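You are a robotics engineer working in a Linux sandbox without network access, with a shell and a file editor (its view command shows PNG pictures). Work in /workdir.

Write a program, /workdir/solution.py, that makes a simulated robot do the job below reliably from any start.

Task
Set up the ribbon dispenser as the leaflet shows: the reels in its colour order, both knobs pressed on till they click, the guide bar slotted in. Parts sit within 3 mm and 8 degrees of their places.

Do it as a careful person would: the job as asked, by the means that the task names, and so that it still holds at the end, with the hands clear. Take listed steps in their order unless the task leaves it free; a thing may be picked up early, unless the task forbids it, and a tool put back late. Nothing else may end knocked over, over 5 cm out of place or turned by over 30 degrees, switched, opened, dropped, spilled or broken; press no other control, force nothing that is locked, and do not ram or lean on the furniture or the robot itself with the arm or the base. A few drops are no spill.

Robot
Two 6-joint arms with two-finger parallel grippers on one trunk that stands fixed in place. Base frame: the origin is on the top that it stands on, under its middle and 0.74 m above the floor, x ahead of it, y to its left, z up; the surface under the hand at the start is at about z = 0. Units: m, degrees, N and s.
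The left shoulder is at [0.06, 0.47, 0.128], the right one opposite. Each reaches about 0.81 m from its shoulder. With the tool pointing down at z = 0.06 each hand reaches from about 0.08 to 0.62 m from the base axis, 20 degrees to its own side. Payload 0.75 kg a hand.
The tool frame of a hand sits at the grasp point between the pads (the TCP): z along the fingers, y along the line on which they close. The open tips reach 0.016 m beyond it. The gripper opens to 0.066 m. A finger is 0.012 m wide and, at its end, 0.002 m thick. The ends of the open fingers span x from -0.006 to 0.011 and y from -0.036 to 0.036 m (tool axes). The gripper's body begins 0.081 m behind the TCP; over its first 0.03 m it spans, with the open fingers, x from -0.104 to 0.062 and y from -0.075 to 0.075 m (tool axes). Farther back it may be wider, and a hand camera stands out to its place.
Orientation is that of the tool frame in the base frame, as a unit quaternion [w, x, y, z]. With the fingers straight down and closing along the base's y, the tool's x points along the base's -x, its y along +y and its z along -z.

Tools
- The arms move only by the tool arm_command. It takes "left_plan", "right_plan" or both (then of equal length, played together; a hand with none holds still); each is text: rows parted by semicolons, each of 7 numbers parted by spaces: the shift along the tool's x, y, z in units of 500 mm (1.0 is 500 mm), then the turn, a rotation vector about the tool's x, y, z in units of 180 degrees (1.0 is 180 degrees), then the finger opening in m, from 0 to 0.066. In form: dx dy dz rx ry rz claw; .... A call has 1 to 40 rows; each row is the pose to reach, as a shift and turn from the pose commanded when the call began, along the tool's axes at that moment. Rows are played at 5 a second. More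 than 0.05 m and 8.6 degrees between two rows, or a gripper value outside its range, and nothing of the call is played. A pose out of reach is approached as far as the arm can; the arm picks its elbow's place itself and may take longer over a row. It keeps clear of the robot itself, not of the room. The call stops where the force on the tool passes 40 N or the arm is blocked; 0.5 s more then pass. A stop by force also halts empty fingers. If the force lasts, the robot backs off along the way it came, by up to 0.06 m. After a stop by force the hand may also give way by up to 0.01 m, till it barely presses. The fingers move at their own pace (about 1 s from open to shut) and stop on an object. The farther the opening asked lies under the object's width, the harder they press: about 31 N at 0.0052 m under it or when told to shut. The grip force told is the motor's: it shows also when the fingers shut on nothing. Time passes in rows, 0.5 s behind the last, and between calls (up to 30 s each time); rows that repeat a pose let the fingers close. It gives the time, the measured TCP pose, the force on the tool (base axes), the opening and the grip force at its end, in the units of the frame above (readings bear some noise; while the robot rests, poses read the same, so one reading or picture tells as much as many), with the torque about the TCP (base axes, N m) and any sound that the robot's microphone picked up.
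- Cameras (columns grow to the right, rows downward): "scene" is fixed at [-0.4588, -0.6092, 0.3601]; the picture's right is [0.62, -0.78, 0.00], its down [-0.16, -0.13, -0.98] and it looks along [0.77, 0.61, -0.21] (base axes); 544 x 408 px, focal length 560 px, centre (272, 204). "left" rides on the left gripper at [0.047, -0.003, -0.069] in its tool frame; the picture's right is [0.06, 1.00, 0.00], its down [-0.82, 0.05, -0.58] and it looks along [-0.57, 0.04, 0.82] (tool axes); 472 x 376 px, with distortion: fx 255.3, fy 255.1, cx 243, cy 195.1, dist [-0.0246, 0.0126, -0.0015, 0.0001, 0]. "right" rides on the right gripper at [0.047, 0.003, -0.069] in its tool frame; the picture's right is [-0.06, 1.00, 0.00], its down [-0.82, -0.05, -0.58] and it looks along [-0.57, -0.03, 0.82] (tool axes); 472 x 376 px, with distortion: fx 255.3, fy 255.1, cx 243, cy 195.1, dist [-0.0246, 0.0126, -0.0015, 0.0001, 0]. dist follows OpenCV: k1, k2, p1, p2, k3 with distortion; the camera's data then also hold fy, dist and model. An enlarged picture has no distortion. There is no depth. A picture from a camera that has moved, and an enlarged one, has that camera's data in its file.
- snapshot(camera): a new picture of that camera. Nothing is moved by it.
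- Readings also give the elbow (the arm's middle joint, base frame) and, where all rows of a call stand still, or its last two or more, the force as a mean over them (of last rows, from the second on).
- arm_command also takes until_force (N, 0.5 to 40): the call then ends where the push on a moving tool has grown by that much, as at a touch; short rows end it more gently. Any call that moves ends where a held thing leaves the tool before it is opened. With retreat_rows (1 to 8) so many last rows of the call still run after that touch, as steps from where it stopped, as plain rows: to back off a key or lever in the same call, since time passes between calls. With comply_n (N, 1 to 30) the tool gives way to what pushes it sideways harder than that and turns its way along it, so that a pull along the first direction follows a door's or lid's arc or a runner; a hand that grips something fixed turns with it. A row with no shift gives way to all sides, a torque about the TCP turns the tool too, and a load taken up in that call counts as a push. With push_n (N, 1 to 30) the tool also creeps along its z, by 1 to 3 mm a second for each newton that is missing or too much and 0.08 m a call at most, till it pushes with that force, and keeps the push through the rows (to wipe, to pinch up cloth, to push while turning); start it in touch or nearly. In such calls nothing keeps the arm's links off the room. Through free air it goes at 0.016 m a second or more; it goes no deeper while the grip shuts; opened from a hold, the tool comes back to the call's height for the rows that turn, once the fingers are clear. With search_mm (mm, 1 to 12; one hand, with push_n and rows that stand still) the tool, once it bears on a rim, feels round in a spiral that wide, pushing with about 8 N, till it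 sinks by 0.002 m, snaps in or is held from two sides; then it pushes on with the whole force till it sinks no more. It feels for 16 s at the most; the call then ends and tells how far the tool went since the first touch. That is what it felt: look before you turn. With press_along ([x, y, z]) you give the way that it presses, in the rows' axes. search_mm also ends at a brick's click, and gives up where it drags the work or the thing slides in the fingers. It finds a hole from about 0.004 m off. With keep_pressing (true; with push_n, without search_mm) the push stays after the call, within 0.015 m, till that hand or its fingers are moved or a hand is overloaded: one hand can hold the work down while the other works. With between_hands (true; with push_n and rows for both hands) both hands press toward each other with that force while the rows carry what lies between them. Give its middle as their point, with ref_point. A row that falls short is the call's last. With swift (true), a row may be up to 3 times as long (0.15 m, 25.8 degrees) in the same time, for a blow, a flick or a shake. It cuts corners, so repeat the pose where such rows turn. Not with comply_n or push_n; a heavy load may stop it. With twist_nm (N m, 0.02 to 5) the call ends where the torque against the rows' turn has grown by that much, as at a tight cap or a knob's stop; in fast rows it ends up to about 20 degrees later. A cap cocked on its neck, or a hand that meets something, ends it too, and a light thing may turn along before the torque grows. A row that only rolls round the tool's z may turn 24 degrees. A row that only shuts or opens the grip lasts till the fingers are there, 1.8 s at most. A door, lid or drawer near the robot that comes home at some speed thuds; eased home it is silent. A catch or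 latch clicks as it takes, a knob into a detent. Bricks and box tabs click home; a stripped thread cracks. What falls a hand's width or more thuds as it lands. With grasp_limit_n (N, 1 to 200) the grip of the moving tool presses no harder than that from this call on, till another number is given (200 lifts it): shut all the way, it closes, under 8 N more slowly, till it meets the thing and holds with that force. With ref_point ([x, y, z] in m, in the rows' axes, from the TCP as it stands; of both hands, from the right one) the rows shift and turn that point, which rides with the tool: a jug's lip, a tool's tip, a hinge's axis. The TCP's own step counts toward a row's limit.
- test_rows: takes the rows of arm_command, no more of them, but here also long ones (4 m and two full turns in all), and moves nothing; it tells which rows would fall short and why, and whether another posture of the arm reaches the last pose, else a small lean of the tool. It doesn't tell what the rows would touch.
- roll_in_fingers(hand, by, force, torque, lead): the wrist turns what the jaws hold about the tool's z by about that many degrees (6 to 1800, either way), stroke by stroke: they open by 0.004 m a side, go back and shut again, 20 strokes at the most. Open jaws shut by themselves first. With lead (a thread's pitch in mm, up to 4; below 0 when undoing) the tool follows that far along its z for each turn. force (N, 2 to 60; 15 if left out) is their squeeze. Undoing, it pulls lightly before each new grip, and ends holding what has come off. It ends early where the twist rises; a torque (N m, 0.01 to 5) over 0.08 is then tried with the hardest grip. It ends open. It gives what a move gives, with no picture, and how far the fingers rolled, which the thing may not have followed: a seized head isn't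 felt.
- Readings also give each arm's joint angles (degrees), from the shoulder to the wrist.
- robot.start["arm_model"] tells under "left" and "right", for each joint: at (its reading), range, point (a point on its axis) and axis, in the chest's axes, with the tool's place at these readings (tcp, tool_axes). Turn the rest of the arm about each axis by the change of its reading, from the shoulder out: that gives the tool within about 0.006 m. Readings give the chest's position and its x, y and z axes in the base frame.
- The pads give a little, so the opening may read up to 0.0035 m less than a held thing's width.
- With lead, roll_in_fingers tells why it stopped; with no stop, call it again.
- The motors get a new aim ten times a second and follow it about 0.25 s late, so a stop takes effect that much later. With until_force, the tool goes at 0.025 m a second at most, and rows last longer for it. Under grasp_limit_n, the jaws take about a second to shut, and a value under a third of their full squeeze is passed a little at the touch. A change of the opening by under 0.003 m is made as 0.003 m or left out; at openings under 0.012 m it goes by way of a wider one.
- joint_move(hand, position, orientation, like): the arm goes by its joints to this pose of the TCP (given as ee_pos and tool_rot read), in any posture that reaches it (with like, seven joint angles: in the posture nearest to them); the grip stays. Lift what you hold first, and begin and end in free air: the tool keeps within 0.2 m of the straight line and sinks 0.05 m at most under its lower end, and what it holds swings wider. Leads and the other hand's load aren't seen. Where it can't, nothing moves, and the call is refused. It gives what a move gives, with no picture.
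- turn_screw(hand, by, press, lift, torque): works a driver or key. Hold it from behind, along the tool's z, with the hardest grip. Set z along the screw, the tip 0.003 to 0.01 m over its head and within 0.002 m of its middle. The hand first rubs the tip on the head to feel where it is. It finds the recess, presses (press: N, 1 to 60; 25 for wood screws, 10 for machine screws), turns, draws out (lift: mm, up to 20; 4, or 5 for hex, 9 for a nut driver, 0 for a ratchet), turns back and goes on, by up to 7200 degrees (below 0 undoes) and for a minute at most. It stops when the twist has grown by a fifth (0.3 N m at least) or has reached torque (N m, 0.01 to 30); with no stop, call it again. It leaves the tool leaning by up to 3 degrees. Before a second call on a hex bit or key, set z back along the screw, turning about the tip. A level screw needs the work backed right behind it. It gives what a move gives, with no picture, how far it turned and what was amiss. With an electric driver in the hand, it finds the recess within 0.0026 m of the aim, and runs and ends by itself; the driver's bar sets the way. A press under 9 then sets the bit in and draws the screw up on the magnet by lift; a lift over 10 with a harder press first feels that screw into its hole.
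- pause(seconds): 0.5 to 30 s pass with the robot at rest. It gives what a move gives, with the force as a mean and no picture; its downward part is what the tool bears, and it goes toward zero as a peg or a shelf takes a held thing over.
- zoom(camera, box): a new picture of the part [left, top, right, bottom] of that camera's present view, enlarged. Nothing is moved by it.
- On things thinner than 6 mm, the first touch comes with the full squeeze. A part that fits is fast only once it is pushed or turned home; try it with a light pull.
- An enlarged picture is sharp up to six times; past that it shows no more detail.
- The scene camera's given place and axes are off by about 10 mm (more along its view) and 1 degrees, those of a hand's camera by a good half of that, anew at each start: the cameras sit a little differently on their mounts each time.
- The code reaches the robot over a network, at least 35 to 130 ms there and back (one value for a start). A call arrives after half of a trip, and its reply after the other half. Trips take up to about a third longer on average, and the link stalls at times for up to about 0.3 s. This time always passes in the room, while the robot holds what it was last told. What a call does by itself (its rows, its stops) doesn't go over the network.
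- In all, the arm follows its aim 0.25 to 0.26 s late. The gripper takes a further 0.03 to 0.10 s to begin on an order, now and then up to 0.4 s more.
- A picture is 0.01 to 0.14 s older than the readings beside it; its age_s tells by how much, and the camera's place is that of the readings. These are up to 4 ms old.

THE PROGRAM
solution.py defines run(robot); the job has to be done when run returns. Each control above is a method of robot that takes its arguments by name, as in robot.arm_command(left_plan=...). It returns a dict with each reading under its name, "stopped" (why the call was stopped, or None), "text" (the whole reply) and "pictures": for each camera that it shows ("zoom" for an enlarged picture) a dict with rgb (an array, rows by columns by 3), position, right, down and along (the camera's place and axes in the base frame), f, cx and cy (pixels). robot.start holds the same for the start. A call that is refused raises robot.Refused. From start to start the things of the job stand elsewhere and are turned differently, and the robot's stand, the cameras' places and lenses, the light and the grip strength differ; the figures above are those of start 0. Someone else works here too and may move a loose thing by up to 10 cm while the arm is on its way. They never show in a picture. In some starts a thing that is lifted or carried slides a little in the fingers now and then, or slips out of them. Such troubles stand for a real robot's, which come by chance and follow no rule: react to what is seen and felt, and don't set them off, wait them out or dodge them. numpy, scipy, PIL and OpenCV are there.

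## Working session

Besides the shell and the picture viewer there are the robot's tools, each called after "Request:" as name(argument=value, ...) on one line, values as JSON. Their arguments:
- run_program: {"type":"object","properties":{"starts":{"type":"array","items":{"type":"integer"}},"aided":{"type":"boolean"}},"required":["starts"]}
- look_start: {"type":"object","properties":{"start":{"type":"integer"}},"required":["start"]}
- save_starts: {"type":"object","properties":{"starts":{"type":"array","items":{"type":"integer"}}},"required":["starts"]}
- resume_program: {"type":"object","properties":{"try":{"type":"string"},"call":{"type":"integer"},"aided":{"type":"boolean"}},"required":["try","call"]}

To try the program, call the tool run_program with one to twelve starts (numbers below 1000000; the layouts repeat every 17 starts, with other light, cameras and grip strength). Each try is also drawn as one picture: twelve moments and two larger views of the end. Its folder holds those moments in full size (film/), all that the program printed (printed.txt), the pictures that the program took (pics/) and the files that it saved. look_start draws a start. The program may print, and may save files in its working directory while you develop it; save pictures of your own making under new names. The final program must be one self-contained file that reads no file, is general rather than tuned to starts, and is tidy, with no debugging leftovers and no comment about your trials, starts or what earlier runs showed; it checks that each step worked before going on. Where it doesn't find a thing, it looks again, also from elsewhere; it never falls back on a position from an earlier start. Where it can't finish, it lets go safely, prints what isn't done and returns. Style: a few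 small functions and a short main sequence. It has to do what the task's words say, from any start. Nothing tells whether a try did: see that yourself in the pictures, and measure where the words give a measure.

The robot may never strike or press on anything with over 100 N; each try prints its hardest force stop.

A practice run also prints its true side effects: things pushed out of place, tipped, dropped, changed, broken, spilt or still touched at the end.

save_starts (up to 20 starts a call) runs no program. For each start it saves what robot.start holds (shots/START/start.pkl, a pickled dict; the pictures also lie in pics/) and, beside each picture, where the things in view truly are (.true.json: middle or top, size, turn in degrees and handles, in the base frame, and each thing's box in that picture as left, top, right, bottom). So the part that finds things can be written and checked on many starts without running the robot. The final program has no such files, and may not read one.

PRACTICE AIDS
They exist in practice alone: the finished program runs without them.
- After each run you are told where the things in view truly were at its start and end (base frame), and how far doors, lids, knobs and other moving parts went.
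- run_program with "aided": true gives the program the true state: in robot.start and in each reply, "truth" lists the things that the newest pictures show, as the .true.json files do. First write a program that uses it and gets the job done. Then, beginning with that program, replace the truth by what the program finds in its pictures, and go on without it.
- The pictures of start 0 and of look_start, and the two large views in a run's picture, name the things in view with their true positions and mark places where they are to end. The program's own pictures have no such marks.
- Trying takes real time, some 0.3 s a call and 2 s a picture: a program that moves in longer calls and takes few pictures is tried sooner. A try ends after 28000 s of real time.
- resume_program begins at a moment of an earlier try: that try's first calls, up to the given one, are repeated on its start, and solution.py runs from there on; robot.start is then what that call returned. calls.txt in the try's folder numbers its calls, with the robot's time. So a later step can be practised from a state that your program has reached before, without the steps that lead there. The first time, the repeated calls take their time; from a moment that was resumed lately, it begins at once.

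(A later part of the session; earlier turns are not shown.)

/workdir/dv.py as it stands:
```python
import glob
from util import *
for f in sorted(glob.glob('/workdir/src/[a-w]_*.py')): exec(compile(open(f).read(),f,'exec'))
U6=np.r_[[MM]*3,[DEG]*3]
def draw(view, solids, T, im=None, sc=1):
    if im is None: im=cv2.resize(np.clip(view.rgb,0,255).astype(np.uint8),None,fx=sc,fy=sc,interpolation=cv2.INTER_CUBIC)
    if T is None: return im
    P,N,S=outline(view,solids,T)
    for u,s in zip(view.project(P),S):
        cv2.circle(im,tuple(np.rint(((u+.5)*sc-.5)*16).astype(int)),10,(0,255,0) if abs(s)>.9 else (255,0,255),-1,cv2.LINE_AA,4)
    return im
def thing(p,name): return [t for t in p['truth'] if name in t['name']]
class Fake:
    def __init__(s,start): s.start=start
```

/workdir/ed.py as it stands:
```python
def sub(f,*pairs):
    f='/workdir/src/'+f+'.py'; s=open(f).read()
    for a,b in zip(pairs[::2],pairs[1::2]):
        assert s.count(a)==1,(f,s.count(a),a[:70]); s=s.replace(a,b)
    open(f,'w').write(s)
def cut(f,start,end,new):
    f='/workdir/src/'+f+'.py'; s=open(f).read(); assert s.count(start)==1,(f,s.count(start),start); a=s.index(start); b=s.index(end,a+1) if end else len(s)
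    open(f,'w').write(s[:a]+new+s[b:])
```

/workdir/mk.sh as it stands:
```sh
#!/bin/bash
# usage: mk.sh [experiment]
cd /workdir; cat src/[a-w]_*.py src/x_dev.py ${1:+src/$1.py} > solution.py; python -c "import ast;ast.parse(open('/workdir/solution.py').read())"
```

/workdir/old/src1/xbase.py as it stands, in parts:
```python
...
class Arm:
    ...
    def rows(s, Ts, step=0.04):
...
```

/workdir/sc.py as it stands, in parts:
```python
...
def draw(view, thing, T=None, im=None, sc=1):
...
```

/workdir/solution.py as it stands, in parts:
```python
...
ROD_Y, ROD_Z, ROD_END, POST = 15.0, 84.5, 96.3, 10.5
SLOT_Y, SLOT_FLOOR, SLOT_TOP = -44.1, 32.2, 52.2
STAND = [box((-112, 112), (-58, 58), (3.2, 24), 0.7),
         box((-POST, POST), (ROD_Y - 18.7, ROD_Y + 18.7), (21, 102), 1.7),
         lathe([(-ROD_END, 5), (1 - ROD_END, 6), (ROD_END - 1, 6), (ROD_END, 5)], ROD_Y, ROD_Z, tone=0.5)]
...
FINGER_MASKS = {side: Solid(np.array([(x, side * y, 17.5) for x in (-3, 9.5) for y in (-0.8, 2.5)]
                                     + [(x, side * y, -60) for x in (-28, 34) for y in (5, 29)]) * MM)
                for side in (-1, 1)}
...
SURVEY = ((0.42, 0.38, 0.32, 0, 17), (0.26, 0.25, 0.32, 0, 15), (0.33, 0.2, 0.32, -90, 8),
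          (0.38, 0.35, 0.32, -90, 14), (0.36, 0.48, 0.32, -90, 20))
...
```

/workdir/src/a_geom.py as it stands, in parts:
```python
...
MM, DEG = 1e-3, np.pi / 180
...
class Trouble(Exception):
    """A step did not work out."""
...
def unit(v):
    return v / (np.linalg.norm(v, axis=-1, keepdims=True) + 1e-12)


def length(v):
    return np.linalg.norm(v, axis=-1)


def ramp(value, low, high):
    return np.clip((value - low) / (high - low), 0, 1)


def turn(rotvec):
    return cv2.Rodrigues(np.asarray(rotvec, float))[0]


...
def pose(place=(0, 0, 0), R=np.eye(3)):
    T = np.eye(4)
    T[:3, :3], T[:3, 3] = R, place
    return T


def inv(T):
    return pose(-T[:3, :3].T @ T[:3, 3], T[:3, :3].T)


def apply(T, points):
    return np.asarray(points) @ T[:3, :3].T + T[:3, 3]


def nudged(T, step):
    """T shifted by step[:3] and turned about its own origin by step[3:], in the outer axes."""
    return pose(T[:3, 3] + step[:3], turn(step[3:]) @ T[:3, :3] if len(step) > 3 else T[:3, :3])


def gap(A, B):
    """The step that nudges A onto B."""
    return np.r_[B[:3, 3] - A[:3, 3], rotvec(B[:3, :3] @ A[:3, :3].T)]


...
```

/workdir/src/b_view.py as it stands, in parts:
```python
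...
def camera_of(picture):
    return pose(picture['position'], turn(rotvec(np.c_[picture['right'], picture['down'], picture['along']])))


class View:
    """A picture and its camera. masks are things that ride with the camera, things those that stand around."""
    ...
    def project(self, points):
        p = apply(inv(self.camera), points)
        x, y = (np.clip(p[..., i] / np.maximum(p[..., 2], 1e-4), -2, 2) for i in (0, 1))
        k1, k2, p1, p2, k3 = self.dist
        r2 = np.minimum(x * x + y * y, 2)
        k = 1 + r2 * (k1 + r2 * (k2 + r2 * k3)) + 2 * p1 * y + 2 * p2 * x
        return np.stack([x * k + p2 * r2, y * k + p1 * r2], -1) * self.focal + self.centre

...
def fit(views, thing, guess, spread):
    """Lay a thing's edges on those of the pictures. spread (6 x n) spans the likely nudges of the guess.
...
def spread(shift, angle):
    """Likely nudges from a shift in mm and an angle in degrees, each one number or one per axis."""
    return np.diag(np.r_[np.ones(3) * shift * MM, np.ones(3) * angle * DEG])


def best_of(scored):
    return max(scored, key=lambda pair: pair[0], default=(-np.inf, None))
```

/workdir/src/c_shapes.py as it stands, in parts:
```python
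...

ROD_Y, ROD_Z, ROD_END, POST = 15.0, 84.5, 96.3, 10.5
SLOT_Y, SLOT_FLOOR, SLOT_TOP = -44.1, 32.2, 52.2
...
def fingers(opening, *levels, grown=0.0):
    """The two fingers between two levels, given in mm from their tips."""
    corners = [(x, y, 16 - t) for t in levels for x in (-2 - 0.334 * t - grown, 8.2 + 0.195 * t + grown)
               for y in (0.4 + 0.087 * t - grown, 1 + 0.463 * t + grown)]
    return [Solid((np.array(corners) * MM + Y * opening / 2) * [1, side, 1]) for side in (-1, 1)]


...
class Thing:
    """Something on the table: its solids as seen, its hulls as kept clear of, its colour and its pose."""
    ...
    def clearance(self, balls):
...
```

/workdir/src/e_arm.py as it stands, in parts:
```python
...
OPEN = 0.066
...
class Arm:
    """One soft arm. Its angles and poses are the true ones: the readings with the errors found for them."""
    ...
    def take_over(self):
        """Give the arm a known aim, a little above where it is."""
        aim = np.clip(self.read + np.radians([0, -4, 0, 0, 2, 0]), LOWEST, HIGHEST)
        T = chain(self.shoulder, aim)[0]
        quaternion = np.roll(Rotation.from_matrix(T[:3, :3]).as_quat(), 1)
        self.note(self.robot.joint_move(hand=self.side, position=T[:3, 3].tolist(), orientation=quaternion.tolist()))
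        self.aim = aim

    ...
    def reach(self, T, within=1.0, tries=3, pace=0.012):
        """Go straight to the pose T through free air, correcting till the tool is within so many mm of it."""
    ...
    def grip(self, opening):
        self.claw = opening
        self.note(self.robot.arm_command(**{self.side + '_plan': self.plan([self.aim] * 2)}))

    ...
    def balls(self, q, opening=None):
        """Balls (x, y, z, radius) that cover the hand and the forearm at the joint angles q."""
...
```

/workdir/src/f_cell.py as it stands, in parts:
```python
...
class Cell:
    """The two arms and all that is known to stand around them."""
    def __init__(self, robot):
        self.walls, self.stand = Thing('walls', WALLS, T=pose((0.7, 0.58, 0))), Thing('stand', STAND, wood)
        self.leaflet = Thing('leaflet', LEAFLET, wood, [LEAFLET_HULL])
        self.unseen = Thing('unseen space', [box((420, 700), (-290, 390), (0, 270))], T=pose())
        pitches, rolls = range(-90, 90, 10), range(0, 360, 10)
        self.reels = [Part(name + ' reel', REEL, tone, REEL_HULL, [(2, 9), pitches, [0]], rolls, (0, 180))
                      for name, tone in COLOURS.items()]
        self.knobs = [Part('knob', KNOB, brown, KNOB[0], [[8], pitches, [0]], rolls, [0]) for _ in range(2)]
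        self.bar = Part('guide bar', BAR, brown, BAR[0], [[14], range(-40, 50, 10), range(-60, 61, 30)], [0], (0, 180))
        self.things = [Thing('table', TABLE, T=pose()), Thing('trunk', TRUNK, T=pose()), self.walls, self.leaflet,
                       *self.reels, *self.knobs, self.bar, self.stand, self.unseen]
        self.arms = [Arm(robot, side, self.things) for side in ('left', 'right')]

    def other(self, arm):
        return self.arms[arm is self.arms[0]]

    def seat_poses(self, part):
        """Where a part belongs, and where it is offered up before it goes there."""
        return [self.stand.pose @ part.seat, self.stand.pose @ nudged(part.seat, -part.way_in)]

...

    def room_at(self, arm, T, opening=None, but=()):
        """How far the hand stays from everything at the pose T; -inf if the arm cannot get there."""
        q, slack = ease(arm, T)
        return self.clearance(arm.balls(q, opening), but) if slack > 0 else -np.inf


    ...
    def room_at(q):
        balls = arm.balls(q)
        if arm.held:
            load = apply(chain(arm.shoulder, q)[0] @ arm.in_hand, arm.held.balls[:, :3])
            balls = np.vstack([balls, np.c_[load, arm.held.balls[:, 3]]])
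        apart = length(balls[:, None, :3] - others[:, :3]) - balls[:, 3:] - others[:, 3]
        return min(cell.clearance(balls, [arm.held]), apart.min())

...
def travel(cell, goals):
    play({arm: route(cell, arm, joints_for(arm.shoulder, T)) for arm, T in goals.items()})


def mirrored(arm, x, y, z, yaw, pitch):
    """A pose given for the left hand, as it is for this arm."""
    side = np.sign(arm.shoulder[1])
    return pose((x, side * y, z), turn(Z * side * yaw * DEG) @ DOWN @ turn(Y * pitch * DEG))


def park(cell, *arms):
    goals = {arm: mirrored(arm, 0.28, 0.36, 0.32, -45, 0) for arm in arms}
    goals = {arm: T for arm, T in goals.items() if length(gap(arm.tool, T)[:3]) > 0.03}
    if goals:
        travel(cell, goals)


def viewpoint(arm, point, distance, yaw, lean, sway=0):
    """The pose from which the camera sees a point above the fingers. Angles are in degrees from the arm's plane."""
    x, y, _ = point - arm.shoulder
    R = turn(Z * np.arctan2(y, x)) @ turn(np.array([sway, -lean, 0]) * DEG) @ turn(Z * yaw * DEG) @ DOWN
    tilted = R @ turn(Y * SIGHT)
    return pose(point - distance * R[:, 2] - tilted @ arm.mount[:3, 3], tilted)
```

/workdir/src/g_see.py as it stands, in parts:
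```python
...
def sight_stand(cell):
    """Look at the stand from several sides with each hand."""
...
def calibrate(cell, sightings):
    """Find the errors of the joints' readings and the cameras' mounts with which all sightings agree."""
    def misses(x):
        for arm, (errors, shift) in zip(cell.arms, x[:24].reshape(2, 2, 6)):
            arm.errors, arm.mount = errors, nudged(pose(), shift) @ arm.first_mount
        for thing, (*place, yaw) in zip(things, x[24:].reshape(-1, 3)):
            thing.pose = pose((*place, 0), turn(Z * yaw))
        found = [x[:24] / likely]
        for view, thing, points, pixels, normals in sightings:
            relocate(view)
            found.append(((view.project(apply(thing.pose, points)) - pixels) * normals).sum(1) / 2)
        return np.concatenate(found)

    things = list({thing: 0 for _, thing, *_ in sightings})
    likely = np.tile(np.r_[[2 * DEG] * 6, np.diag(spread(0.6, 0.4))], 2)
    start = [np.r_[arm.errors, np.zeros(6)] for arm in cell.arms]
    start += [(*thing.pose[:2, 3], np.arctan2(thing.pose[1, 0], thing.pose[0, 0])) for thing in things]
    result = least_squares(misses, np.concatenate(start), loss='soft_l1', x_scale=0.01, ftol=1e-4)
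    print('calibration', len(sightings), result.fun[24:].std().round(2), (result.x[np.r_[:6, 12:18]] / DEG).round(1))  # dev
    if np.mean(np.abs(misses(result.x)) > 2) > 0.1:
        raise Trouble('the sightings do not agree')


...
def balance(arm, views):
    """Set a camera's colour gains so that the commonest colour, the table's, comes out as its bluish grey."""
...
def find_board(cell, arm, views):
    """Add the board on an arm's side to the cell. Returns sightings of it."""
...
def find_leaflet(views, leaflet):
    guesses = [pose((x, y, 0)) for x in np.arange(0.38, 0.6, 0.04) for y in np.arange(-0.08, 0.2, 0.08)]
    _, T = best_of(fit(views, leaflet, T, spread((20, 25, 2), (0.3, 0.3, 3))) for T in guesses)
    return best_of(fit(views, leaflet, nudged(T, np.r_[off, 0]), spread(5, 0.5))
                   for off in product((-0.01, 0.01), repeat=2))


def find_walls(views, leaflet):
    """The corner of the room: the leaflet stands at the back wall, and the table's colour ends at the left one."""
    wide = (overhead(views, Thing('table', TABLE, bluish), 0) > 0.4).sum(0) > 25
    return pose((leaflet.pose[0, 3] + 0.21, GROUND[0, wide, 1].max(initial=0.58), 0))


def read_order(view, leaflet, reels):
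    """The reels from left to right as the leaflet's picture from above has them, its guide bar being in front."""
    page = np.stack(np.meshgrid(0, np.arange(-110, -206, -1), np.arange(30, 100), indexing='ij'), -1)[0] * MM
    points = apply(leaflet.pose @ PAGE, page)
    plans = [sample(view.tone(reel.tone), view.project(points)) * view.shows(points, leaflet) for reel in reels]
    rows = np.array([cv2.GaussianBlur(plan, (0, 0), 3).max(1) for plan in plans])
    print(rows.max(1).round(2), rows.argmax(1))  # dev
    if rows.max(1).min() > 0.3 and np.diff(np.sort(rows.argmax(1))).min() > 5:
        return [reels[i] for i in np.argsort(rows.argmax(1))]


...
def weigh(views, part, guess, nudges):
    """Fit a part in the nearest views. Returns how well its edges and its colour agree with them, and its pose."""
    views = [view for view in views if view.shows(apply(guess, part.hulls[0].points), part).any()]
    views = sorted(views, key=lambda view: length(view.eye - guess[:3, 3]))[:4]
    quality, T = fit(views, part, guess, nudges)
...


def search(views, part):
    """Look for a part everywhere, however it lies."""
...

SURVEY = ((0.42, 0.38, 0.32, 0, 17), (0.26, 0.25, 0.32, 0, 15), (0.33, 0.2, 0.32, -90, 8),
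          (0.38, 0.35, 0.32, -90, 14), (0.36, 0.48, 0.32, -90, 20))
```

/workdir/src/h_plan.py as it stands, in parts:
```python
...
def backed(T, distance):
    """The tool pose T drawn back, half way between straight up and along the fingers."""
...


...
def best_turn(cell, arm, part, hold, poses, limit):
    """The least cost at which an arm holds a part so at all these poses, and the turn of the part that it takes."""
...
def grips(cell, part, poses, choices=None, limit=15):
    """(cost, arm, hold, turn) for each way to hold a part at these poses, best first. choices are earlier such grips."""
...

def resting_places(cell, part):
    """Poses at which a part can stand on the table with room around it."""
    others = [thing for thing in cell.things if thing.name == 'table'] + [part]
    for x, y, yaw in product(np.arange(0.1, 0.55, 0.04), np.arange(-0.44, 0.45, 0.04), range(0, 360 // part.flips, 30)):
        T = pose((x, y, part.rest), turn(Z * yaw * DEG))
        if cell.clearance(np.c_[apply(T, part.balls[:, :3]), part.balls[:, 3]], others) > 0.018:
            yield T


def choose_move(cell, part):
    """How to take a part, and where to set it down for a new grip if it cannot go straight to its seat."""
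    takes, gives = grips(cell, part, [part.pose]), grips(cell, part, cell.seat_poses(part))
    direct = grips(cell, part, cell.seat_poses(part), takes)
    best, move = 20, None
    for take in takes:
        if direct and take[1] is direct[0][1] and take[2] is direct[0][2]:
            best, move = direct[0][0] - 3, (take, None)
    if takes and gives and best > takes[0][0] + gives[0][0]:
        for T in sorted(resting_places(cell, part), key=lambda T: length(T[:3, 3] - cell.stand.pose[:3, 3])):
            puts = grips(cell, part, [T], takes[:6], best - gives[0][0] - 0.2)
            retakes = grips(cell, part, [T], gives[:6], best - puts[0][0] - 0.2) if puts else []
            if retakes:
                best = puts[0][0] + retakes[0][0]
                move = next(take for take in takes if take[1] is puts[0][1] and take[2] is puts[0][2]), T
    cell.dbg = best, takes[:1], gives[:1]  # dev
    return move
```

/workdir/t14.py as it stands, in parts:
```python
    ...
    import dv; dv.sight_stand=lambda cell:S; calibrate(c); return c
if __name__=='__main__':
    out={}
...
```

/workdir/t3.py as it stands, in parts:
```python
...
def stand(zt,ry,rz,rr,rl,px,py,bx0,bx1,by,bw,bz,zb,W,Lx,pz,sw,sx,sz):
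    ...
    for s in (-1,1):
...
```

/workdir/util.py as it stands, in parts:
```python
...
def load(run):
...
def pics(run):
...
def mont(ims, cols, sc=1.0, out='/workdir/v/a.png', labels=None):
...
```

```bash
cd /workdir && cat > /tmp/e.py <<'E'
from ed import *
sub('f_cell','[[14], range(-40, 50, 10), range(-60, 61, 30)], [0], (0, 180))','[[15], range(-40, 50, 10), range(-60, 61, 30)], [180], (0, 180))',
"[Thing('table', TABLE, T=pose()), Thing('trunk'","[self.table, Thing('trunk'","        self.unseen =","        self.table = Thing('table', TABLE, T=pose())\n        self.unseen =")
cut('h_plan','def resting_places',None,'''def resting_places(cell, part):
    """(cost, pose) for the ways in which a part can stand or lie on the table with room around it."""
    stances = [turn(Z * yaw * DEG) for yaw in range(0, 360 // part.flips, 30)] + [turn(Y * np.pi / 2)] * (part in cell.reels)
    for x, y, R in product(np.arange(0.1, 0.55, 0.04), np.arange(-0.44, 0.45, 0.04), stances):
        T = pose((x, y, -(part.hulls[0].points @ R[2]).min()), R)
        room = cell.clearance(np.c_[apply(T, part.balls[:, :3]), part.balls[:, 3]], [cell.table, part])
        if room > 0.018:
            yield 1.5 * ramp(room, 0.06, 0.018) + length(T[:3, 3] - cell.stand.pose[:3, 3]), T


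def choose_move(cell, part):
    """The arm, hold and turn with which to take a part, and where to set it down if it needs a second grip."""
    takes, gives = grips(cell, part, [part.pose]), grips(cell, part, cell.seat_poses(part))
    if not takes or not gives:
        raise Trouble(f'no grip on the {part.name}')
    best, chosen, stop = 28, None, None
    for direct in grips(cell, part, cell.seat_poses(part), takes)[:1]:
        best, chosen = direct[0] - 1, direct
    for cost, T in sorted(resting_places(cell, part), key=lambda place: place[0]) if best > takes[0][0] else []:
        for put in grips(cell, part, [T], takes[:10], best - cost - gives[0][0])[:1]:
            retake = min([10] + [grip[0] for grip in grips(cell, part, [T], gives[:8], best - cost - put[0])])
            if cost + put[0] + retake < best:
                best, chosen, stop = cost + put[0] + retake, put, T
    if chosen is None:
        raise Trouble(f'no way to move the {part.name}')
    log('move', part.name, chosen[1].side, 'cost %.1f' % best, 'pitch %.0f' % (np.arctan2(chosen[2][0, 2], chosen[2][0, 0]) / DEG), stop is not None and stop[:3, 3])  # dev
    return *next(take[1:] for take in takes if take[1] is chosen[1] and take[2] is chosen[2]), stop
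''')
cut('g_see','SURVEY =',None,'''SURVEY = ((0.42, 0.38, 0.32, 0, 17), (0.26, 0.25, 0.32, 0, 15), (0.33, 0.2, 0.32, -90, 8),
          (0.38, 0.35, 0.32, -90, 14), (0.36, 0.46, 0.32, -90, 16))
SECOND_SURVEY = ((0.46, 0.44, 0.3, -45, 10), (0.42, 0.3, 0.32, 30, -10), (0.27, 0.14, 0.3, -30, 10),
                 (0.2, 0.16, 0.3, -120, 0), (0.27, 0.36, 0.3, -150, 10))


def look_around(cell, spots):
    views = []
    park(cell, *cell.arms)
    for spot in spots:
        travel(cell, {arm: mirrored(arm, *spot) for arm in cell.arms})
        views += [arm.look() for arm in cell.arms]
    return views


def find_parts(views, parts):
    """Note where the parts are. Returns those that were not found."""
    for part in parts:
        quality, T = (0, None) if part.pose is None else weigh(views, part, part.pose, spread(3, 3))
        part.pose = T if quality > 0.35 else None
    for part in parts:
        if part.pose is None:
            quality, T = search(views, part)
            log('found', part.name, '%.2f' % quality)  # dev
            part.pose = T if quality > 0.2 else None
    return [part for part in parts if part.pose is None]


def get_bearings(cell):
    """Calibrate the arms and the cameras, and find everything on the table."""
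    sightings = sight_stand(cell)
    calibrate(cell, sightings)
    views = look_around(cell, SURVEY)
    for arm in cell.arms:
        balance(arm, views)
    calibrate(cell, sightings + [seen for arm in cell.arms for seen in find_board(cell, arm, views)])
    quality, cell.leaflet.pose = find_leaflet(views, cell.leaflet)
    if quality < 0.2:
        raise Trouble('the leaflet was not found')
    cell.walls.pose, cell.unseen.pose = find_walls(views, cell.leaflet), None
    find_parts(views, [*cell.reels, cell.bar, *cell.knobs])


def looks_at(cell, point, distance, angles, arms=None):
    """Views of a point at each (yaw, lean, sway) that an arm can take up, the nearest arm first."""
    for yaw, lean, sway in angles:
        for arm in arms or sorted(cell.arms, key=lambda arm: length(arm.shoulder - point)):
            spot = viewpoint(arm, point, distance, yaw, lean, sway)
            if cell.room_at(arm, spot, [arm.held]) > 0.015:
                park(cell, cell.other(arm))
                travel(cell, {arm: spot})
                yield arm.look()
                break


def read_leaflet(cell):
    """Give each part its seat on the stand, the reels in the leaflet's order."""
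    def on_rod(part, end, x, half):
        part.seat = pose(np.array([end * x, ROD_Y, ROD_Z]) * MM, turn(Z * np.pi * (end > 0)))
        part.way_in = -end * (ROD_END + half + 8 - x) * MM * X

    picture = apply(cell.leaflet.pose @ PAGE, (0, -0.155, 0.06))
    views = looks_at(cell, picture, 0.3, [(-40, 40, -20), (-40, 30, 0), (0, 45, -30), (0, 20, 0)])
    order = next(filter(None, (read_order(view, cell.leaflet, cell.reels) for view in views)), None)
    if order is None:
        raise Trouble('the leaflet could not be read')
    for end, reels, knob in zip((-1, 1), (order[2::-1], order[3:]), cell.knobs):
        on_rod(knob, end, KNOB_X, 11.5)
        for rank, reel in enumerate(reels):
            on_rod(reel, end, POST + 11.5 + 22.3 * rank, 11)
    cell.bar.seat, cell.bar.way_in = pose(np.array([0, SLOT_Y, SLOT_FLOOR + 13]) * MM), -0.028 * Z
    cell.reels.sort(key=lambda reel: abs(reel.seat[0, 3]))
''')
sub('g_see','''    page = np.stack''','''    _, T = fit([view], leaflet, leaflet.pose, spread(3, 0.5))
    page = np.stack''','apply(leaflet.pose @ PAGE, page)','apply(T @ PAGE, page)','    print(rows.max(1).round(2), rows.argmax(1))  # dev\n','',"print('calibration', len(sightings), result.fun[24:].std().round(2), (result.x[np.r_[:6, 12:18]] / DEG).round(1))","log('calibration', len(sightings), result.fun[24:].std().round(2))")
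sub('c_shapes','ROD_Y, ROD_Z, ROD_END, POST = 15.0, 84.5, 96.3, 10.5','ROD_Y, ROD_Z, ROD_END, POST, KNOB_X = 15.0, 84.5, 96.3, 10.5, 90.8')
sub('f_cell','def room_at(self, arm, T, opening=None, but=()):','def room_at(self, arm, T, but=()):','arm.balls(q, opening), but)','arm.balls(q), but)')
E
PYTHONPATH=. python /tmp/e.py
cat > src/i_do.py <<'E'


# ---------------------------------------------------------------- handling parts

def take(cell, arm, part, hold, turned):
    """Close in on a part by eye, grip it and lift it."""
    arm.claw = OPEN
    travel(cell, {arm: backed(part.pose @ turned @ inv(hold), 0.06)})
    for distance, slack in ((0.028, 6), (0, 2)):
        quality, T = weigh([arm.look()], part, part.pose, spread(slack, slack))
        log('  see', '%.2f' % quality, (gap(part.pose, T) / U6).round(1), show=[(part, T)])  # dev
        if quality < 0.3 or length(gap(part.pose, T)[:3]) > 2.5 * slack * MM:
            raise Trouble(f'the {part.name} is not where it was')
        part.pose, arm.claw = T, OPEN if distance else part.opening
        arm.reach(backed(T @ turned @ inv(hold), distance), within=1.5)
    arm.grip(0)
    log('  grip', arm.width, (gap(T @ turned @ inv(hold), arm.tool) / U6).round(1))  # dev
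    if abs(arm.width + 0.002 - part.width) > 0.003 + part.width / 10:
        raise Trouble(f'the grip on the {part.name} failed')
    arm.held, arm.in_hand = part, hold
    arm.reach(nudged(arm.tool, 0.05 * Z), tries=1)
    check_hold(arm, arm.look(), 3)


def check_hold(arm, view, slack):
    """Note how the held part now sits in the fingers."""
    quality, T = weigh([view], arm.held, arm.held.pose, spread(slack, 2 * slack))
    if quality < 0.4:
        guesses = [arm.tool @ nudged(arm.in_hand, np.r_[0 * X, Y * pitch * DEG]) for pitch in (-20, 0, 20)]
        quality, T = best_of(weigh([view], arm.held, T, spread(4, 8)) for T in guesses)
    log('  hold', '%.2f' % quality, (gap(arm.in_hand, inv(arm.tool) @ T) / U6).round(1), show=[(arm.held, T)])  # dev
    if quality < 0.2:
        raise Trouble(f'the {arm.held.name} does not sit in the fingers')
    arm.held.pose, arm.in_hand = T, inv(arm.tool) @ T


def let_go(arm):
    part, arm.held = arm.held, None
    part.pose = arm.tool @ arm.in_hand
    arm.grip(part.opening)
    arm.reach(backed(arm.tool, 0.06), tries=1)


def carry(cell, arm, poses):
    """Bring the held part over the last of its poses, turned so that it can go to them all."""
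    _, turned = best_turn(cell, arm, arm.held, arm.in_hand, poses, 30)
    if turned is None:
        raise Trouble(f'the {arm.held.name} cannot be brought there as it is held')
    arm.in_hand = arm.in_hand @ inv(turned)
    travel(cell, {arm: backed(poses[-1] @ inv(arm.in_hand), 0.06)})


def set_down(cell, arm, T):
    carry(cell, arm, [T])
    check_hold(arm, arm.look(), 2)
    arm.reach(nudged(T, 0.005 * Z) @ inv(arm.in_hand), within=1.5)
    arm.reach(nudged(arm.tool, ((T - arm.tool @ arm.in_hand)[2, 3] - 0.0005) * Z), tries=1)
    let_go(arm)


def off_seat(cell, part):
    """How far a part is from its seat: mm still to go along its way in, mm aside, and degrees askew."""
    seen, way = inv(cell.stand.pose) @ part.pose, unit(part.way_in)
    miss = (part.seat - seen)[:3, 3] / MM
    return miss @ way, length(np.cross(miss, way)), np.arccos(min(abs(seen[0, 0]), 1)) / DEG


def watch(cell, arm, slack=1.0):
    """See the held part and the stand in one picture. Returns how far the part is from its seat."""
    view = arm.look()
    check_hold(arm, view, slack)
    quality, T = fit([view], cell.stand, cell.stand.pose, spread(slack, slack / 3))
    log('  stand', '%.2f' % quality, (gap(cell.stand.pose, T) / U6).round(1), show=[(cell.stand, T)])  # dev
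    if quality < 0.25:
        raise Trouble('the stand is not where it was')
    cell.stand.pose = T
    log('  off', np.round(off_seat(cell, arm.held), 1))  # dev
    return off_seat(cell, arm.held)


def short_of_seat(cell, arm, distance):
    """The tool pose at which the held part has so many mm still to go."""
    part = arm.held
    return cell.stand.pose @ nudged(part.seat, -unit(part.way_in) * distance * MM) @ inv(arm.in_hand)


def start_on_rod(cell, arm, depth):
    """Line the held part's hole up with the rod's end, and slip it on by so many mm."""
    carry(cell, arm, cell.seat_poses(arm.held))
    touch = length(arm.held.way_in) / MM - 8
    watch(cell, arm, 3)
    for _ in range(3):
        arm.reach(short_of_seat(cell, arm, touch + 8), within=2)
        watch(cell, arm, 1.5)
        for ahead in (3.5, 3, 2.5, 2, 2, 2):
            arm.reach(short_of_seat(cell, arm, touch + ahead), within=0.8)
            if watch(cell, arm)[1] < 0.9:
                break
        arm.reach(short_of_seat(cell, arm, touch - depth), tries=1, pace=0.003)
        left, aside, _ = watch(cell, arm, 1.5)
        if left < touch - depth / 2 and aside < 2.5:
            return left
    raise Trouble(f'the {arm.held.name} did not go onto the rod')


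def thread(cell, arm):
    """Slide the held reel along the rod to its seat and leave it there."""
    left = start_on_rod(cell, arm, 8)
    for _ in range(6):
        arm.reach(short_of_seat(cell, arm, max(left - 30, -0.5)), tries=1, pace=0.006)
        left = watch(cell, arm, 1.5)[0]
        if left < 1:
            break
    let_go(arm)


def fetch(cell, part):
    """Get a part into a hand that can fit it, by way of the table if it needs a new grip. Returns the arm."""
    for _ in range(4):
        arm, hold, turned, stop = choose_move(cell, part)
        park(cell, cell.other(arm))
        take(cell, arm, part, hold, turned)
        if stop is None:
            return arm
        set_down(cell, arm, stop)
        if find_parts([arm.look()], [part]):
            raise Trouble(f'the {part.name} did not stay where it was put')
    raise Trouble(f'no good grip on the {part.name}')
E
cat > src/x_dev.py <<'E'


import pickle, time, traceback
np.set_printoptions(precision=3, suppress=True, linewidth=170)
U6 = np.r_[[MM] * 3, [DEG] * 3]
class Rec:
    it = None
    def __init__(s, robot):
        s.r = robot; s.start = robot.start; s.Refused = robot.Refused; s.f = open('log.pkl', 'wb'); s.last = robot.start; s.n = 0; s.np = len(robot.start.get('pictures', {})) - 1
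        s.t = open('log.txt', 'w'); Rec.it = s
        pickle.dump(('start', {}, robot.start), s.f)
    def note(s, k, v):
        pickle.dump(('note', k, v), s.f); s.f.flush()
    def __getattr__(s, name):
        def call(**kw):
            r = getattr(s.r, name)(**kw); s.n += 1; s.np += len(r.get('pictures', {}))
            if 'left_ee_pos' in r: s.last = r
            pickle.dump((name, kw, r), s.f); s.f.flush()
            for line in r['text'].splitlines():
                if any(w in line.lower() for w in ('sound', 'click', 'thud', 'heard')): log('  SOUND', line[:200])
            return r
        return call
def log(*a, show=None):
    s = Rec.it; print('%4.0fs c%d p%d' % (s.last['time_s'], s.n, s.np), *a, file=s.t, flush=True)
    if show: s.note('show', (s.np, [(t.name, T) for t, T in show]))
_look = Arm.look
def look(self, *a, **k):
    v = _look(self, *a, **k); Rec.it.note('view', (Rec.it.np, dict(camera=v.camera, gains=self.gains, masks=[m.pose for m in v.masks], tool=self.tool, things=[(t.name, t.pose) for t in self.things])))
    return v
Arm.look = look
def save(cell):
    Rec.it.note('cell', (Rec.it.n, dict(arms=[{k: v for k, v in vars(a).items() if k not in ('robot', 'things', 'held')} for a in cell.arms],
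        things=[{k: v for k, v in vars(t).items() if k in ('name', 'pose', 'seat', 'way_in', 'fitted')} for t in cell.things])))
    log('SAVE')
E
cat > src/y6.py <<'E'
def run(robot):
    robot = Rec(robot); cell = Cell(robot)
    for arm in cell.arms: arm.take_over()
    park(cell, *cell.arms)
    get_bearings(cell); read_leaflet(cell); save(cell)
    for knob in cell.knobs:
        for v in looks_at(cell, knob.pose[:3, 3], 0.19, [(0, 40, 0), (0, -25, 0), (90, 0, 35), (-90, 0, -35)]):
            u = v.project(knob.pose[:3, 3]); robot.zoom(camera=v.arm.side, box=[int(u[0]) - 47, max(int(u[1]) - 38, 0), int(u[0]) + 47, max(int(u[1]) - 38, 0) + 75]); log('knob view')
    for reel in cell.reels:
        try:
            arm = fetch(cell, reel); thread(cell, arm); print(reel.name, 'ok'); save(cell)
        except Trouble as e:
            log('TROUBLE', e); print(reel.name, e); break
E
./mk.sh y6
```

```text
(no output)
```

Request:
run_program(starts=[0,5,6,12], aided=true)

```text
start 0: the program ran to its end; ended at 147 s after 80 calls; force stops 1, the hardest at 43 N; side effects: none; picture: runs/010_start0/film.png
truly, at the start (base frame, m): dispenser stand middle [0.293, 0.051, 0.051], turned -88.0 degrees; ribbon reel middle [0.375, 0.477, 0.042], turned 132.0 degrees; ribbon reel middle [0.377, -0.143, 0.042], turned -49.0 degrees; ribbon reel middle [0.237, 0.474, 0.042], turned -138.0 degrees; ribbon reel middle [0.3, -0.414, 0.011], turned 129.0 degrees; ribbon reel middle [0.329, 0.387, 0.043], turned -107.0 degrees; ribbon reel middle [0.358, -0.264, 0.042], turned 176.0 degrees; guide bar middle [0.184, -0.219, 0.028], turned -95.0 degrees; end knob middle [0.257, 0.294, 0.029], turned -2.0 degrees; end knob middle [0.245, -0.154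, 0.029], turned 175.0 degrees; ribbon dispenser leaflet middle [0.519, 0.061, 0.133], turned -91.0 degrees; reel and bar board middle [0.263, -0.226, 0.013], turned -95.0 degrees; reel board middle [0.284, 0.363, 0.01], turned -93.0 degrees
truly, at the end (base frame, m): dispenser stand middle [0.293, 0.051, 0.051], turned -88.0 degrees; ribbon reel middle [0.377, -0.143, 0.042], turned -49.0 degrees; ribbon reel middle [0.243, 0.457, 0.042], turned -153.0 degrees; ribbon reel middle [0.3, -0.414, 0.011], turned 129.0 degrees; ribbon reel middle [0.33, 0.387, 0.043], turned -107.0 degrees; ribbon reel middle [0.358, -0.264, 0.042], turned 176.0 degrees; guide bar middle [0.184, -0.219, 0.028], turned -95.0 degrees; end knob middle [0.257, 0.294, 0.029], turned -2.0 degrees; end knob middle [0.245, -0.154, 0.029], turned 175.0 degrees; reel board middle [0.285, 0.362, 0.01], turned -93.0 degrees; reel and bar board middle [0.263, -0.226, 0.013], turned -95.0 degrees
green reel stopped in row 3 (left hand): the force on the tool passed its limit at 43 N (the readings are from after the stop); the commanded pose is now the measured one

start 5: the program ran to its end; ended at 153 s after 74 calls; force stops 0; side effects: none; picture: runs/010_start5/film.png
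truly, at the start (base frame, m): dispenser stand middle [0.253, -0.005, 0.051], turned 26.0 degrees; ribbon reel middle [0.383, 0.297, 0.044], turned 27.0 degrees; ribbon reel middle [0.4, -0.285, 0.042], turned -1.0 degrees; ribbon reel middle [0.295, 0.395, 0.042], turned -124.0 degrees; ribbon reel middle [0.349, -0.401, 0.042], turned 88.0 degrees; ribbon reel middle [0.419, 0.224, 0.042], turned 159.0 degrees; ribbon reel middle [0.317, -0.314, 0.042], turned -178.0 degrees; guide bar middle [0.227, -0.288, 0.028], turned -92.0 degrees; end knob middle [0.307, 0.23, 0.029], turned -5.0 degrees; end knob middle [0.284, -0.22, 0.029], turned 178.0 degrees; reel and bar board middle [0.307, -0.291, 0.013], turned -92.0 degrees; reel board middle [0.338, 0.297, 0.01], turned -95.0 degrees
truly, at the end (base frame, m): dispenser stand middle [0.253, -0.005, 0.051], turned 26.0 degrees; ribbon reel middle [0.383, 0.297, 0.044], turned 27.0 degrees; ribbon reel middle [0.4, -0.285, 0.042], turned -1.0 degrees; ribbon reel middle [0.295, 0.395, 0.042], turned -124.0 degrees; ribbon reel middle [0.349, -0.401, 0.042], turned 88.0 degrees; ribbon reel middle [0.419, 0.224, 0.042], turned 159.0 degrees; ribbon reel middle [0.317, -0.314, 0.042], turned -178.0 degrees; guide bar middle [0.227, -0.288, 0.028], turned -92.0 degrees; end knob middle [0.307, 0.23, 0.029], turned -5.0 degrees; end knob middle [0.284, -0.22, 0.029], turned 178.0 degrees; reel board middle [0.338, 0.297, 0.01], turned -95.0 degrees; reel and bar board middle [0.307, -0.291, 0.013], turned -92.0 degrees
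green reel the green reel is not where it was

start 6: the program ran to its end; ended at 153 s after 80 calls; force stops 0; side effects: ribbons green is still touched; picture: runs/010_start6/film.png
truly, at the start (base frame, m): dispenser stand middle [0.303, 0.016, 0.051], turned 167.0 degrees; ribbon reel middle [0.325, 0.481, 0.042], turned -130.0 degrees; ribbon reel middle [0.472, -0.28, 0.042], turned -9.0 degrees; ribbon reel middle [0.332, 0.247, 0.042], turned -84.0 degrees; ribbon reel middle [0.356, -0.234, 0.042], turned 102.0 degrees; ribbon reel middle [0.427, 0.409, 0.042], turned -175.0 degrees; ribbon reel middle [0.367, -0.319, 0.042], turned 136.0 degrees; guide bar middle [0.298, -0.27, 0.028], turned -82.0 degrees; end knob middle [0.331, 0.286, 0.029], turned 4.0 degrees; end knob middle [0.344, -0.194, 0.029], turned -173.0 degrees; reel and bar board middle [0.378, -0.26, 0.013], turned -82.0 degrees; ribbon dispenser leaflet middle [0.621, 0.02, 0.133], turned -90.0 degrees; reel board middle [0.351, 0.357, 0.01], turned -87.0 degrees
truly, at the end (base frame, m): dispenser stand middle [0.303, 0.016, 0.051], turned 167.0 degrees; ribbon reel middle [0.344, 0.548, 0.011], turned 122.0 degrees; ribbon reel middle [0.472, -0.28, 0.042], turned -9.0 degrees; ribbon reel middle [0.327, 0.246, 0.041], turned -85.0 degrees; ribbon reel middle [0.356, -0.234, 0.042], turned 102.0 degrees; ribbon reel middle [0.429, 0.394, 0.042], turned -175.0 degrees; ribbon reel middle [0.367, -0.319, 0.042], turned 136.0 degrees; guide bar middle [0.298, -0.27, 0.028], turned -82.0 degrees; end knob middle [0.331, 0.286, 0.029], turned 3.0 degrees; end knob middle [0.344, -0.194, 0.029], turned -173.0 degrees; reel board middle [0.351, 0.357, 0.01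], turned -87.0 degrees; reel and bar board middle [0.378, -0.26, 0.013], turned -82.0 degrees; ribbon dispenser leaflet middle [0.621, 0.02, 0.133], turned -90.0 degrees
green reel the green reel is not where it was

start 12: the program ran to its end; ended at 162 s after 87 calls; force stops 0; side effects: none; picture: runs/010_start12/film.png
truly, at the start (base frame, m): dispenser stand middle [0.225, 0.028, 0.051], turned 47.0 degrees; ribbon reel middle [0.416, 0.237, 0.024], turned 149.0 degrees; ribbon reel middle [0.37, -0.266, 0.042], turned -99.0 degrees; ribbon reel middle [0.384, 0.372, 0.041], turned -22.0 degrees; ribbon reel middle [0.367, -0.377, 0.042], turned -42.0 degrees; ribbon reel middle [0.246, 0.436, 0.042], turned -46.0 degrees; ribbon reel middle [0.268, -0.159, 0.042], turned 62.0 degrees; guide bar middle [0.198, -0.287, 0.028], turned -87.0 degrees; end knob middle [0.256, 0.242, 0.029], turned 1.0 degrees; end knob middle [0.25, -0.216, 0.029], turned -178.0 degrees; reel and bar board middle [0.278, -0.284, 0.013], turned -87.0 degrees; ribbon dispenser leaflet middle [0.525, 0.015, 0.133], turned -90.0 degrees; reel board middle [0.28, 0.312, 0.01], turned -89.0 degrees
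truly, at the end (base frame, m): dispenser stand middle [0.225, 0.028, 0.051], turned 47.0 degrees; ribbon reel middle [0.416, 0.237, 0.024], turned 149.0 degrees; ribbon reel middle [0.37, -0.266, 0.042], turned -99.0 degrees; ribbon reel middle [0.384, 0.372, 0.041], turned -22.0 degrees; ribbon reel middle [0.367, -0.377, 0.042], turned -42.0 degrees; ribbon reel middle [0.246, 0.436, 0.042], turned -46.0 degrees; ribbon reel middle [0.268, -0.159, 0.042], turned 62.0 degrees; guide bar middle [0.198, -0.287, 0.028], turned -87.0 degrees; end knob middle [0.256, 0.242, 0.029], turned 1.0 degrees; end knob middle [0.25, -0.216, 0.029], turned -178.0 degrees; reel board middle [0.28, 0.312, 0.01], turned -89.0 degrees; reel and bar board middle [0.278, -0.284, 0.013], turned -87.0 degrees; ribbon dispenser leaflet middle [0.525, 0.015, 0.133], turned -90.0 degrees
green reel the grip on the green reel failed
```

```bash
cd /workdir && tail -n 8 runs/010_start*/log.txt; cat > sh.py <<'E'
"""sh.py run start p1 p2 ... [-s scale] [-c cols] [-r]: show pictures with the fits logged for them"""
from sc import *
import sys
def shapes(name):
    w=name.split()[-1]
    if w=='reel': return Thing(name,REEL,COLOURS[name.split()[0]],[REEL_HULL])
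    return {'knob':Thing(name,KNOB,brown,KNOB[:1]),'bar':Thing(name,BAR,brown),'stand':Thing(name,STAND,wood),'board':Thing(name,BOARD,wood),'leaflet':Thing(name,LEAFLET,wood,[LEAFLET_HULL])}.get(w)
def getview(run,k):
    L=load(run); P=pics(run); d=[v[1] for n,kw,v in L if n=='note' and kw=='view' and v[0]==k]
    if not d: v=View(P[k],camera_of(P[k]),[]); v.truth=P[k]['truth']; v.pic=P[k]; return v,[]
    d=d[0]; things=[]
    for n,T in d['things']:
        t=shapes(n)
        if t: t.pose=T; things.append(t)
    v=View(P[k],d['camera'],[Thing('f',[m],T=T) for m,T in zip(FINGER_MASKS.values(),d['masks'])],things,d['gains']); v.tool=d['tool']; v.truth=P[k]['truth']; v.pic=P[k]
    S=[(min([t for t in things if t.name==n],key=lambda t:9 if t.pose is None else length((t.pose-T)[:3,3])),T) for nn,kw,x in L if nn=='note' and kw=='show' and x[0]==k for n,T in x[1] if T is not None]
    return v,S
if __name__=='__main__':
    a=sys.argv[1:]; opt=lambda k,d: type(d)([a.pop(a.index(k)+1),a.remove(k)][0]) if k in a else d
    sc=opt('-s',1.0); cols=opt('-c',4); raw=opt('-r',0); run=(int(a[0]),int(a[1])); ims=[]; K=[]
    for k in a[2:]: K+=range(int(k.split('-')[0]),int(k.split('-')[-1])+1)
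    for k in K:
        v,S=getview(run,k); im=draw(v,None,sc=sc)
        for t,T in S*(not raw): draw(v,t,T,im,sc)
        ims.append(im)
    mont(ims,min(cols,len(ims)),labels=K)
E
python sh.py 10 6 26-43
```

```text
==> runs/010_start0/log.txt <==
 124s c63 p32 knob view
 127s c66 p34 knob view
 132s c69 p36 knob view
 139s c73 p38 knob view
 139s c73 p38 move green reel left cost -0.9 pitch 0 False
 141s c75 p39   see 0.49 [-1.  -1.  -2.6  0.3 -0.7  0.2]
 145s c79 p40   see 0.56 [-1.6  2.3 -0.9  0.3  0.3 -1.1]
 146s c80 p40 TROUBLE stopped in row 3 (left hand): the force on the tool passed its limit at 43 N (the readings are from after the stop); the commanded pose is now the measured one

==> runs/010_start12/log.txt <==
 132s c69 p36 knob view
 137s c72 p38 knob view
 144s c76 p40 knob view
 144s c76 p40 move green reel left cost -0.9 pitch 0 False
 151s c79 p41   see 0.49 [-0.6 -0.4 -0.3  1.4 -0.9 -0.1]
 155s c83 p42   see 0.40 [ 0.8 -0.8 -0.3 -1.  -0.6 -0.6]
 162s c87 p42   grip 0.0 [29.3 -9.6 -4.9 -1.3 -3.7  0.4]
 162s c87 p42 TROUBLE the grip on the green reel failed

==> runs/010_start5/log.txt <==
 120s c56 p28 knob view
 127s c60 p30 knob view
 133s c64 p32 knob view
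 137s c67 p34 knob view
 145s c71 p36 knob view
 145s c71 p36 move green reel left cost -0.9 pitch 0 False
 153s c74 p37   see 0.29 [-0.8 -0.5 -3.3  1.4  1.  -0.9]
 153s c74 p37 TROUBLE the green reel is not where it was

==> runs/010_start6/log.txt <==
 126s c62 p31 knob view
 132s c66 p33 knob view
 136s c69 p35 knob view
 142s c73 p37 knob view
 142s c73 p37 move green reel left cost -0.7 pitch -10 False
 150s c76 p38   see 0.32 [ 1.   0.3 -0.1 -0.3  0.5  0.8]
 153s c80 p39   see 0.32 [-5.2  0.1  0.3  2.   0.  -0.1]
 153s c80 p39 TROUBLE the green reel is not where it wasTraceback (most recent call last):
  File "/workdir/sh.py", line 23, in <module>
    v,S=getview(run,k); im=draw(v,None,sc=sc)
        ~~~~~~~^^^^^^^
  File "/workdir/sh.py", line 10, in getview
    if not d: v=View(P[k],camera_of(P[k]),[]); v.truth=P[k]['truth']; v.pic=P[k]; return v,[]
                     ~^^^
IndexError: list index out of range
```

```bash
cd /workdir && python sh.py 10 6 38 39 && cp v/a.png v/b1.png && python sh.py 10 0 39 40 && cp v/a.png v/b2.png && python sh.py 10 12 41 42 && cp v/a.png v/b3.png && python sh.py 10 5 37 35 && python -c "
from util import *
mont([cv2.imread(f'v/{n}.png')[...,::-1] for n in ('b1','b2','b3','a')],2)
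for n,kw,r in load((10,0))[-14:]:
    if n=='arm_command': print(kw, r['left_ee_pos'],r['left_force'],r['left_gripper_width'])
"
```

```text
{'left_plan': '0.064708 -0.045533 -0.002215 -0.010350 0.028180 0.009869 0.066000; 0.109590 -0.115144 -0.010774 -0.006034 0.050728 0.015595 0.066000; 0.145916 -0.189978 -0.014097 0.002252 0.072723 0.020932 0.066000; 0.172920 -0.268678 -0.011641 0.014719 0.093541 0.025854 0.066000; 0.179043 -0.292519 -0.009727 0.019242 0.099380 0.027230 0.066000; 0.179043 -0.292519 -0.009727 0.019242 0.099380 0.027230 0.066000'} [0.2492, 0.4669, 0.1] [6.0, -1.6, 1.4] 0.066
{'left_plan': '0.004676 0.015914 0.038780 -0.004756 0.003193 -0.001043 0.066000; -0.000358 0.007063 0.055932 -0.002103 0.002211 -0.001006 0.066000; -0.005397 -0.001794 0.073096 0.000550 0.001228 -0.000969 0.066000; -0.005397 -0.001794 0.073096 0.000550 0.001228 -0.000969 0.066000'} [0.2492, 0.4732, 0.0712] [-9.3, 5.1, 27.3] 0.066
{'left_plan': '0.009539 0.007258 0.001359 -0.004216 0.006307 0.000182 0.066000; -0.002252 -0.000792 -0.002110 -0.001693 0.000154 0.000414 0.066000; -0.002252 -0.000792 -0.002110 -0.001693 0.000154 0.000414 0.066000'} [0.2494, 0.4735, 0.0701] [-2.6, 5.0, 21.3] 0.066
{'left_plan': '0.008524 0.006672 0.002361 -0.003764 0.005322 0.000183 0.066000; -0.003664 -0.001205 -0.002241 -0.000749 -0.001342 -0.000132 0.066000; -0.003664 -0.001205 -0.002241 -0.000749 -0.001342 -0.000132 0.066000'} [0.2494, 0.4735, 0.0702] [-0.7, 6.1, 13.5] 0.066
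{'left_plan': '0.015717 0.005655 0.029607 -0.000964 0.007121 0.004696 0.065000; 0.005860 0.000631 0.046135 0.000399 0.001315 0.003658 0.065000; -0.001600 -0.006975 0.062640 0.003844 -0.002578 0.004594 0.065000; -0.001600 -0.006975 0.062640 0.003844 -0.002578 0.004594 0.065000'} [0.249, 0.4777, 0.0634] [-0.5, -1.5, -5.4] 0.066
```

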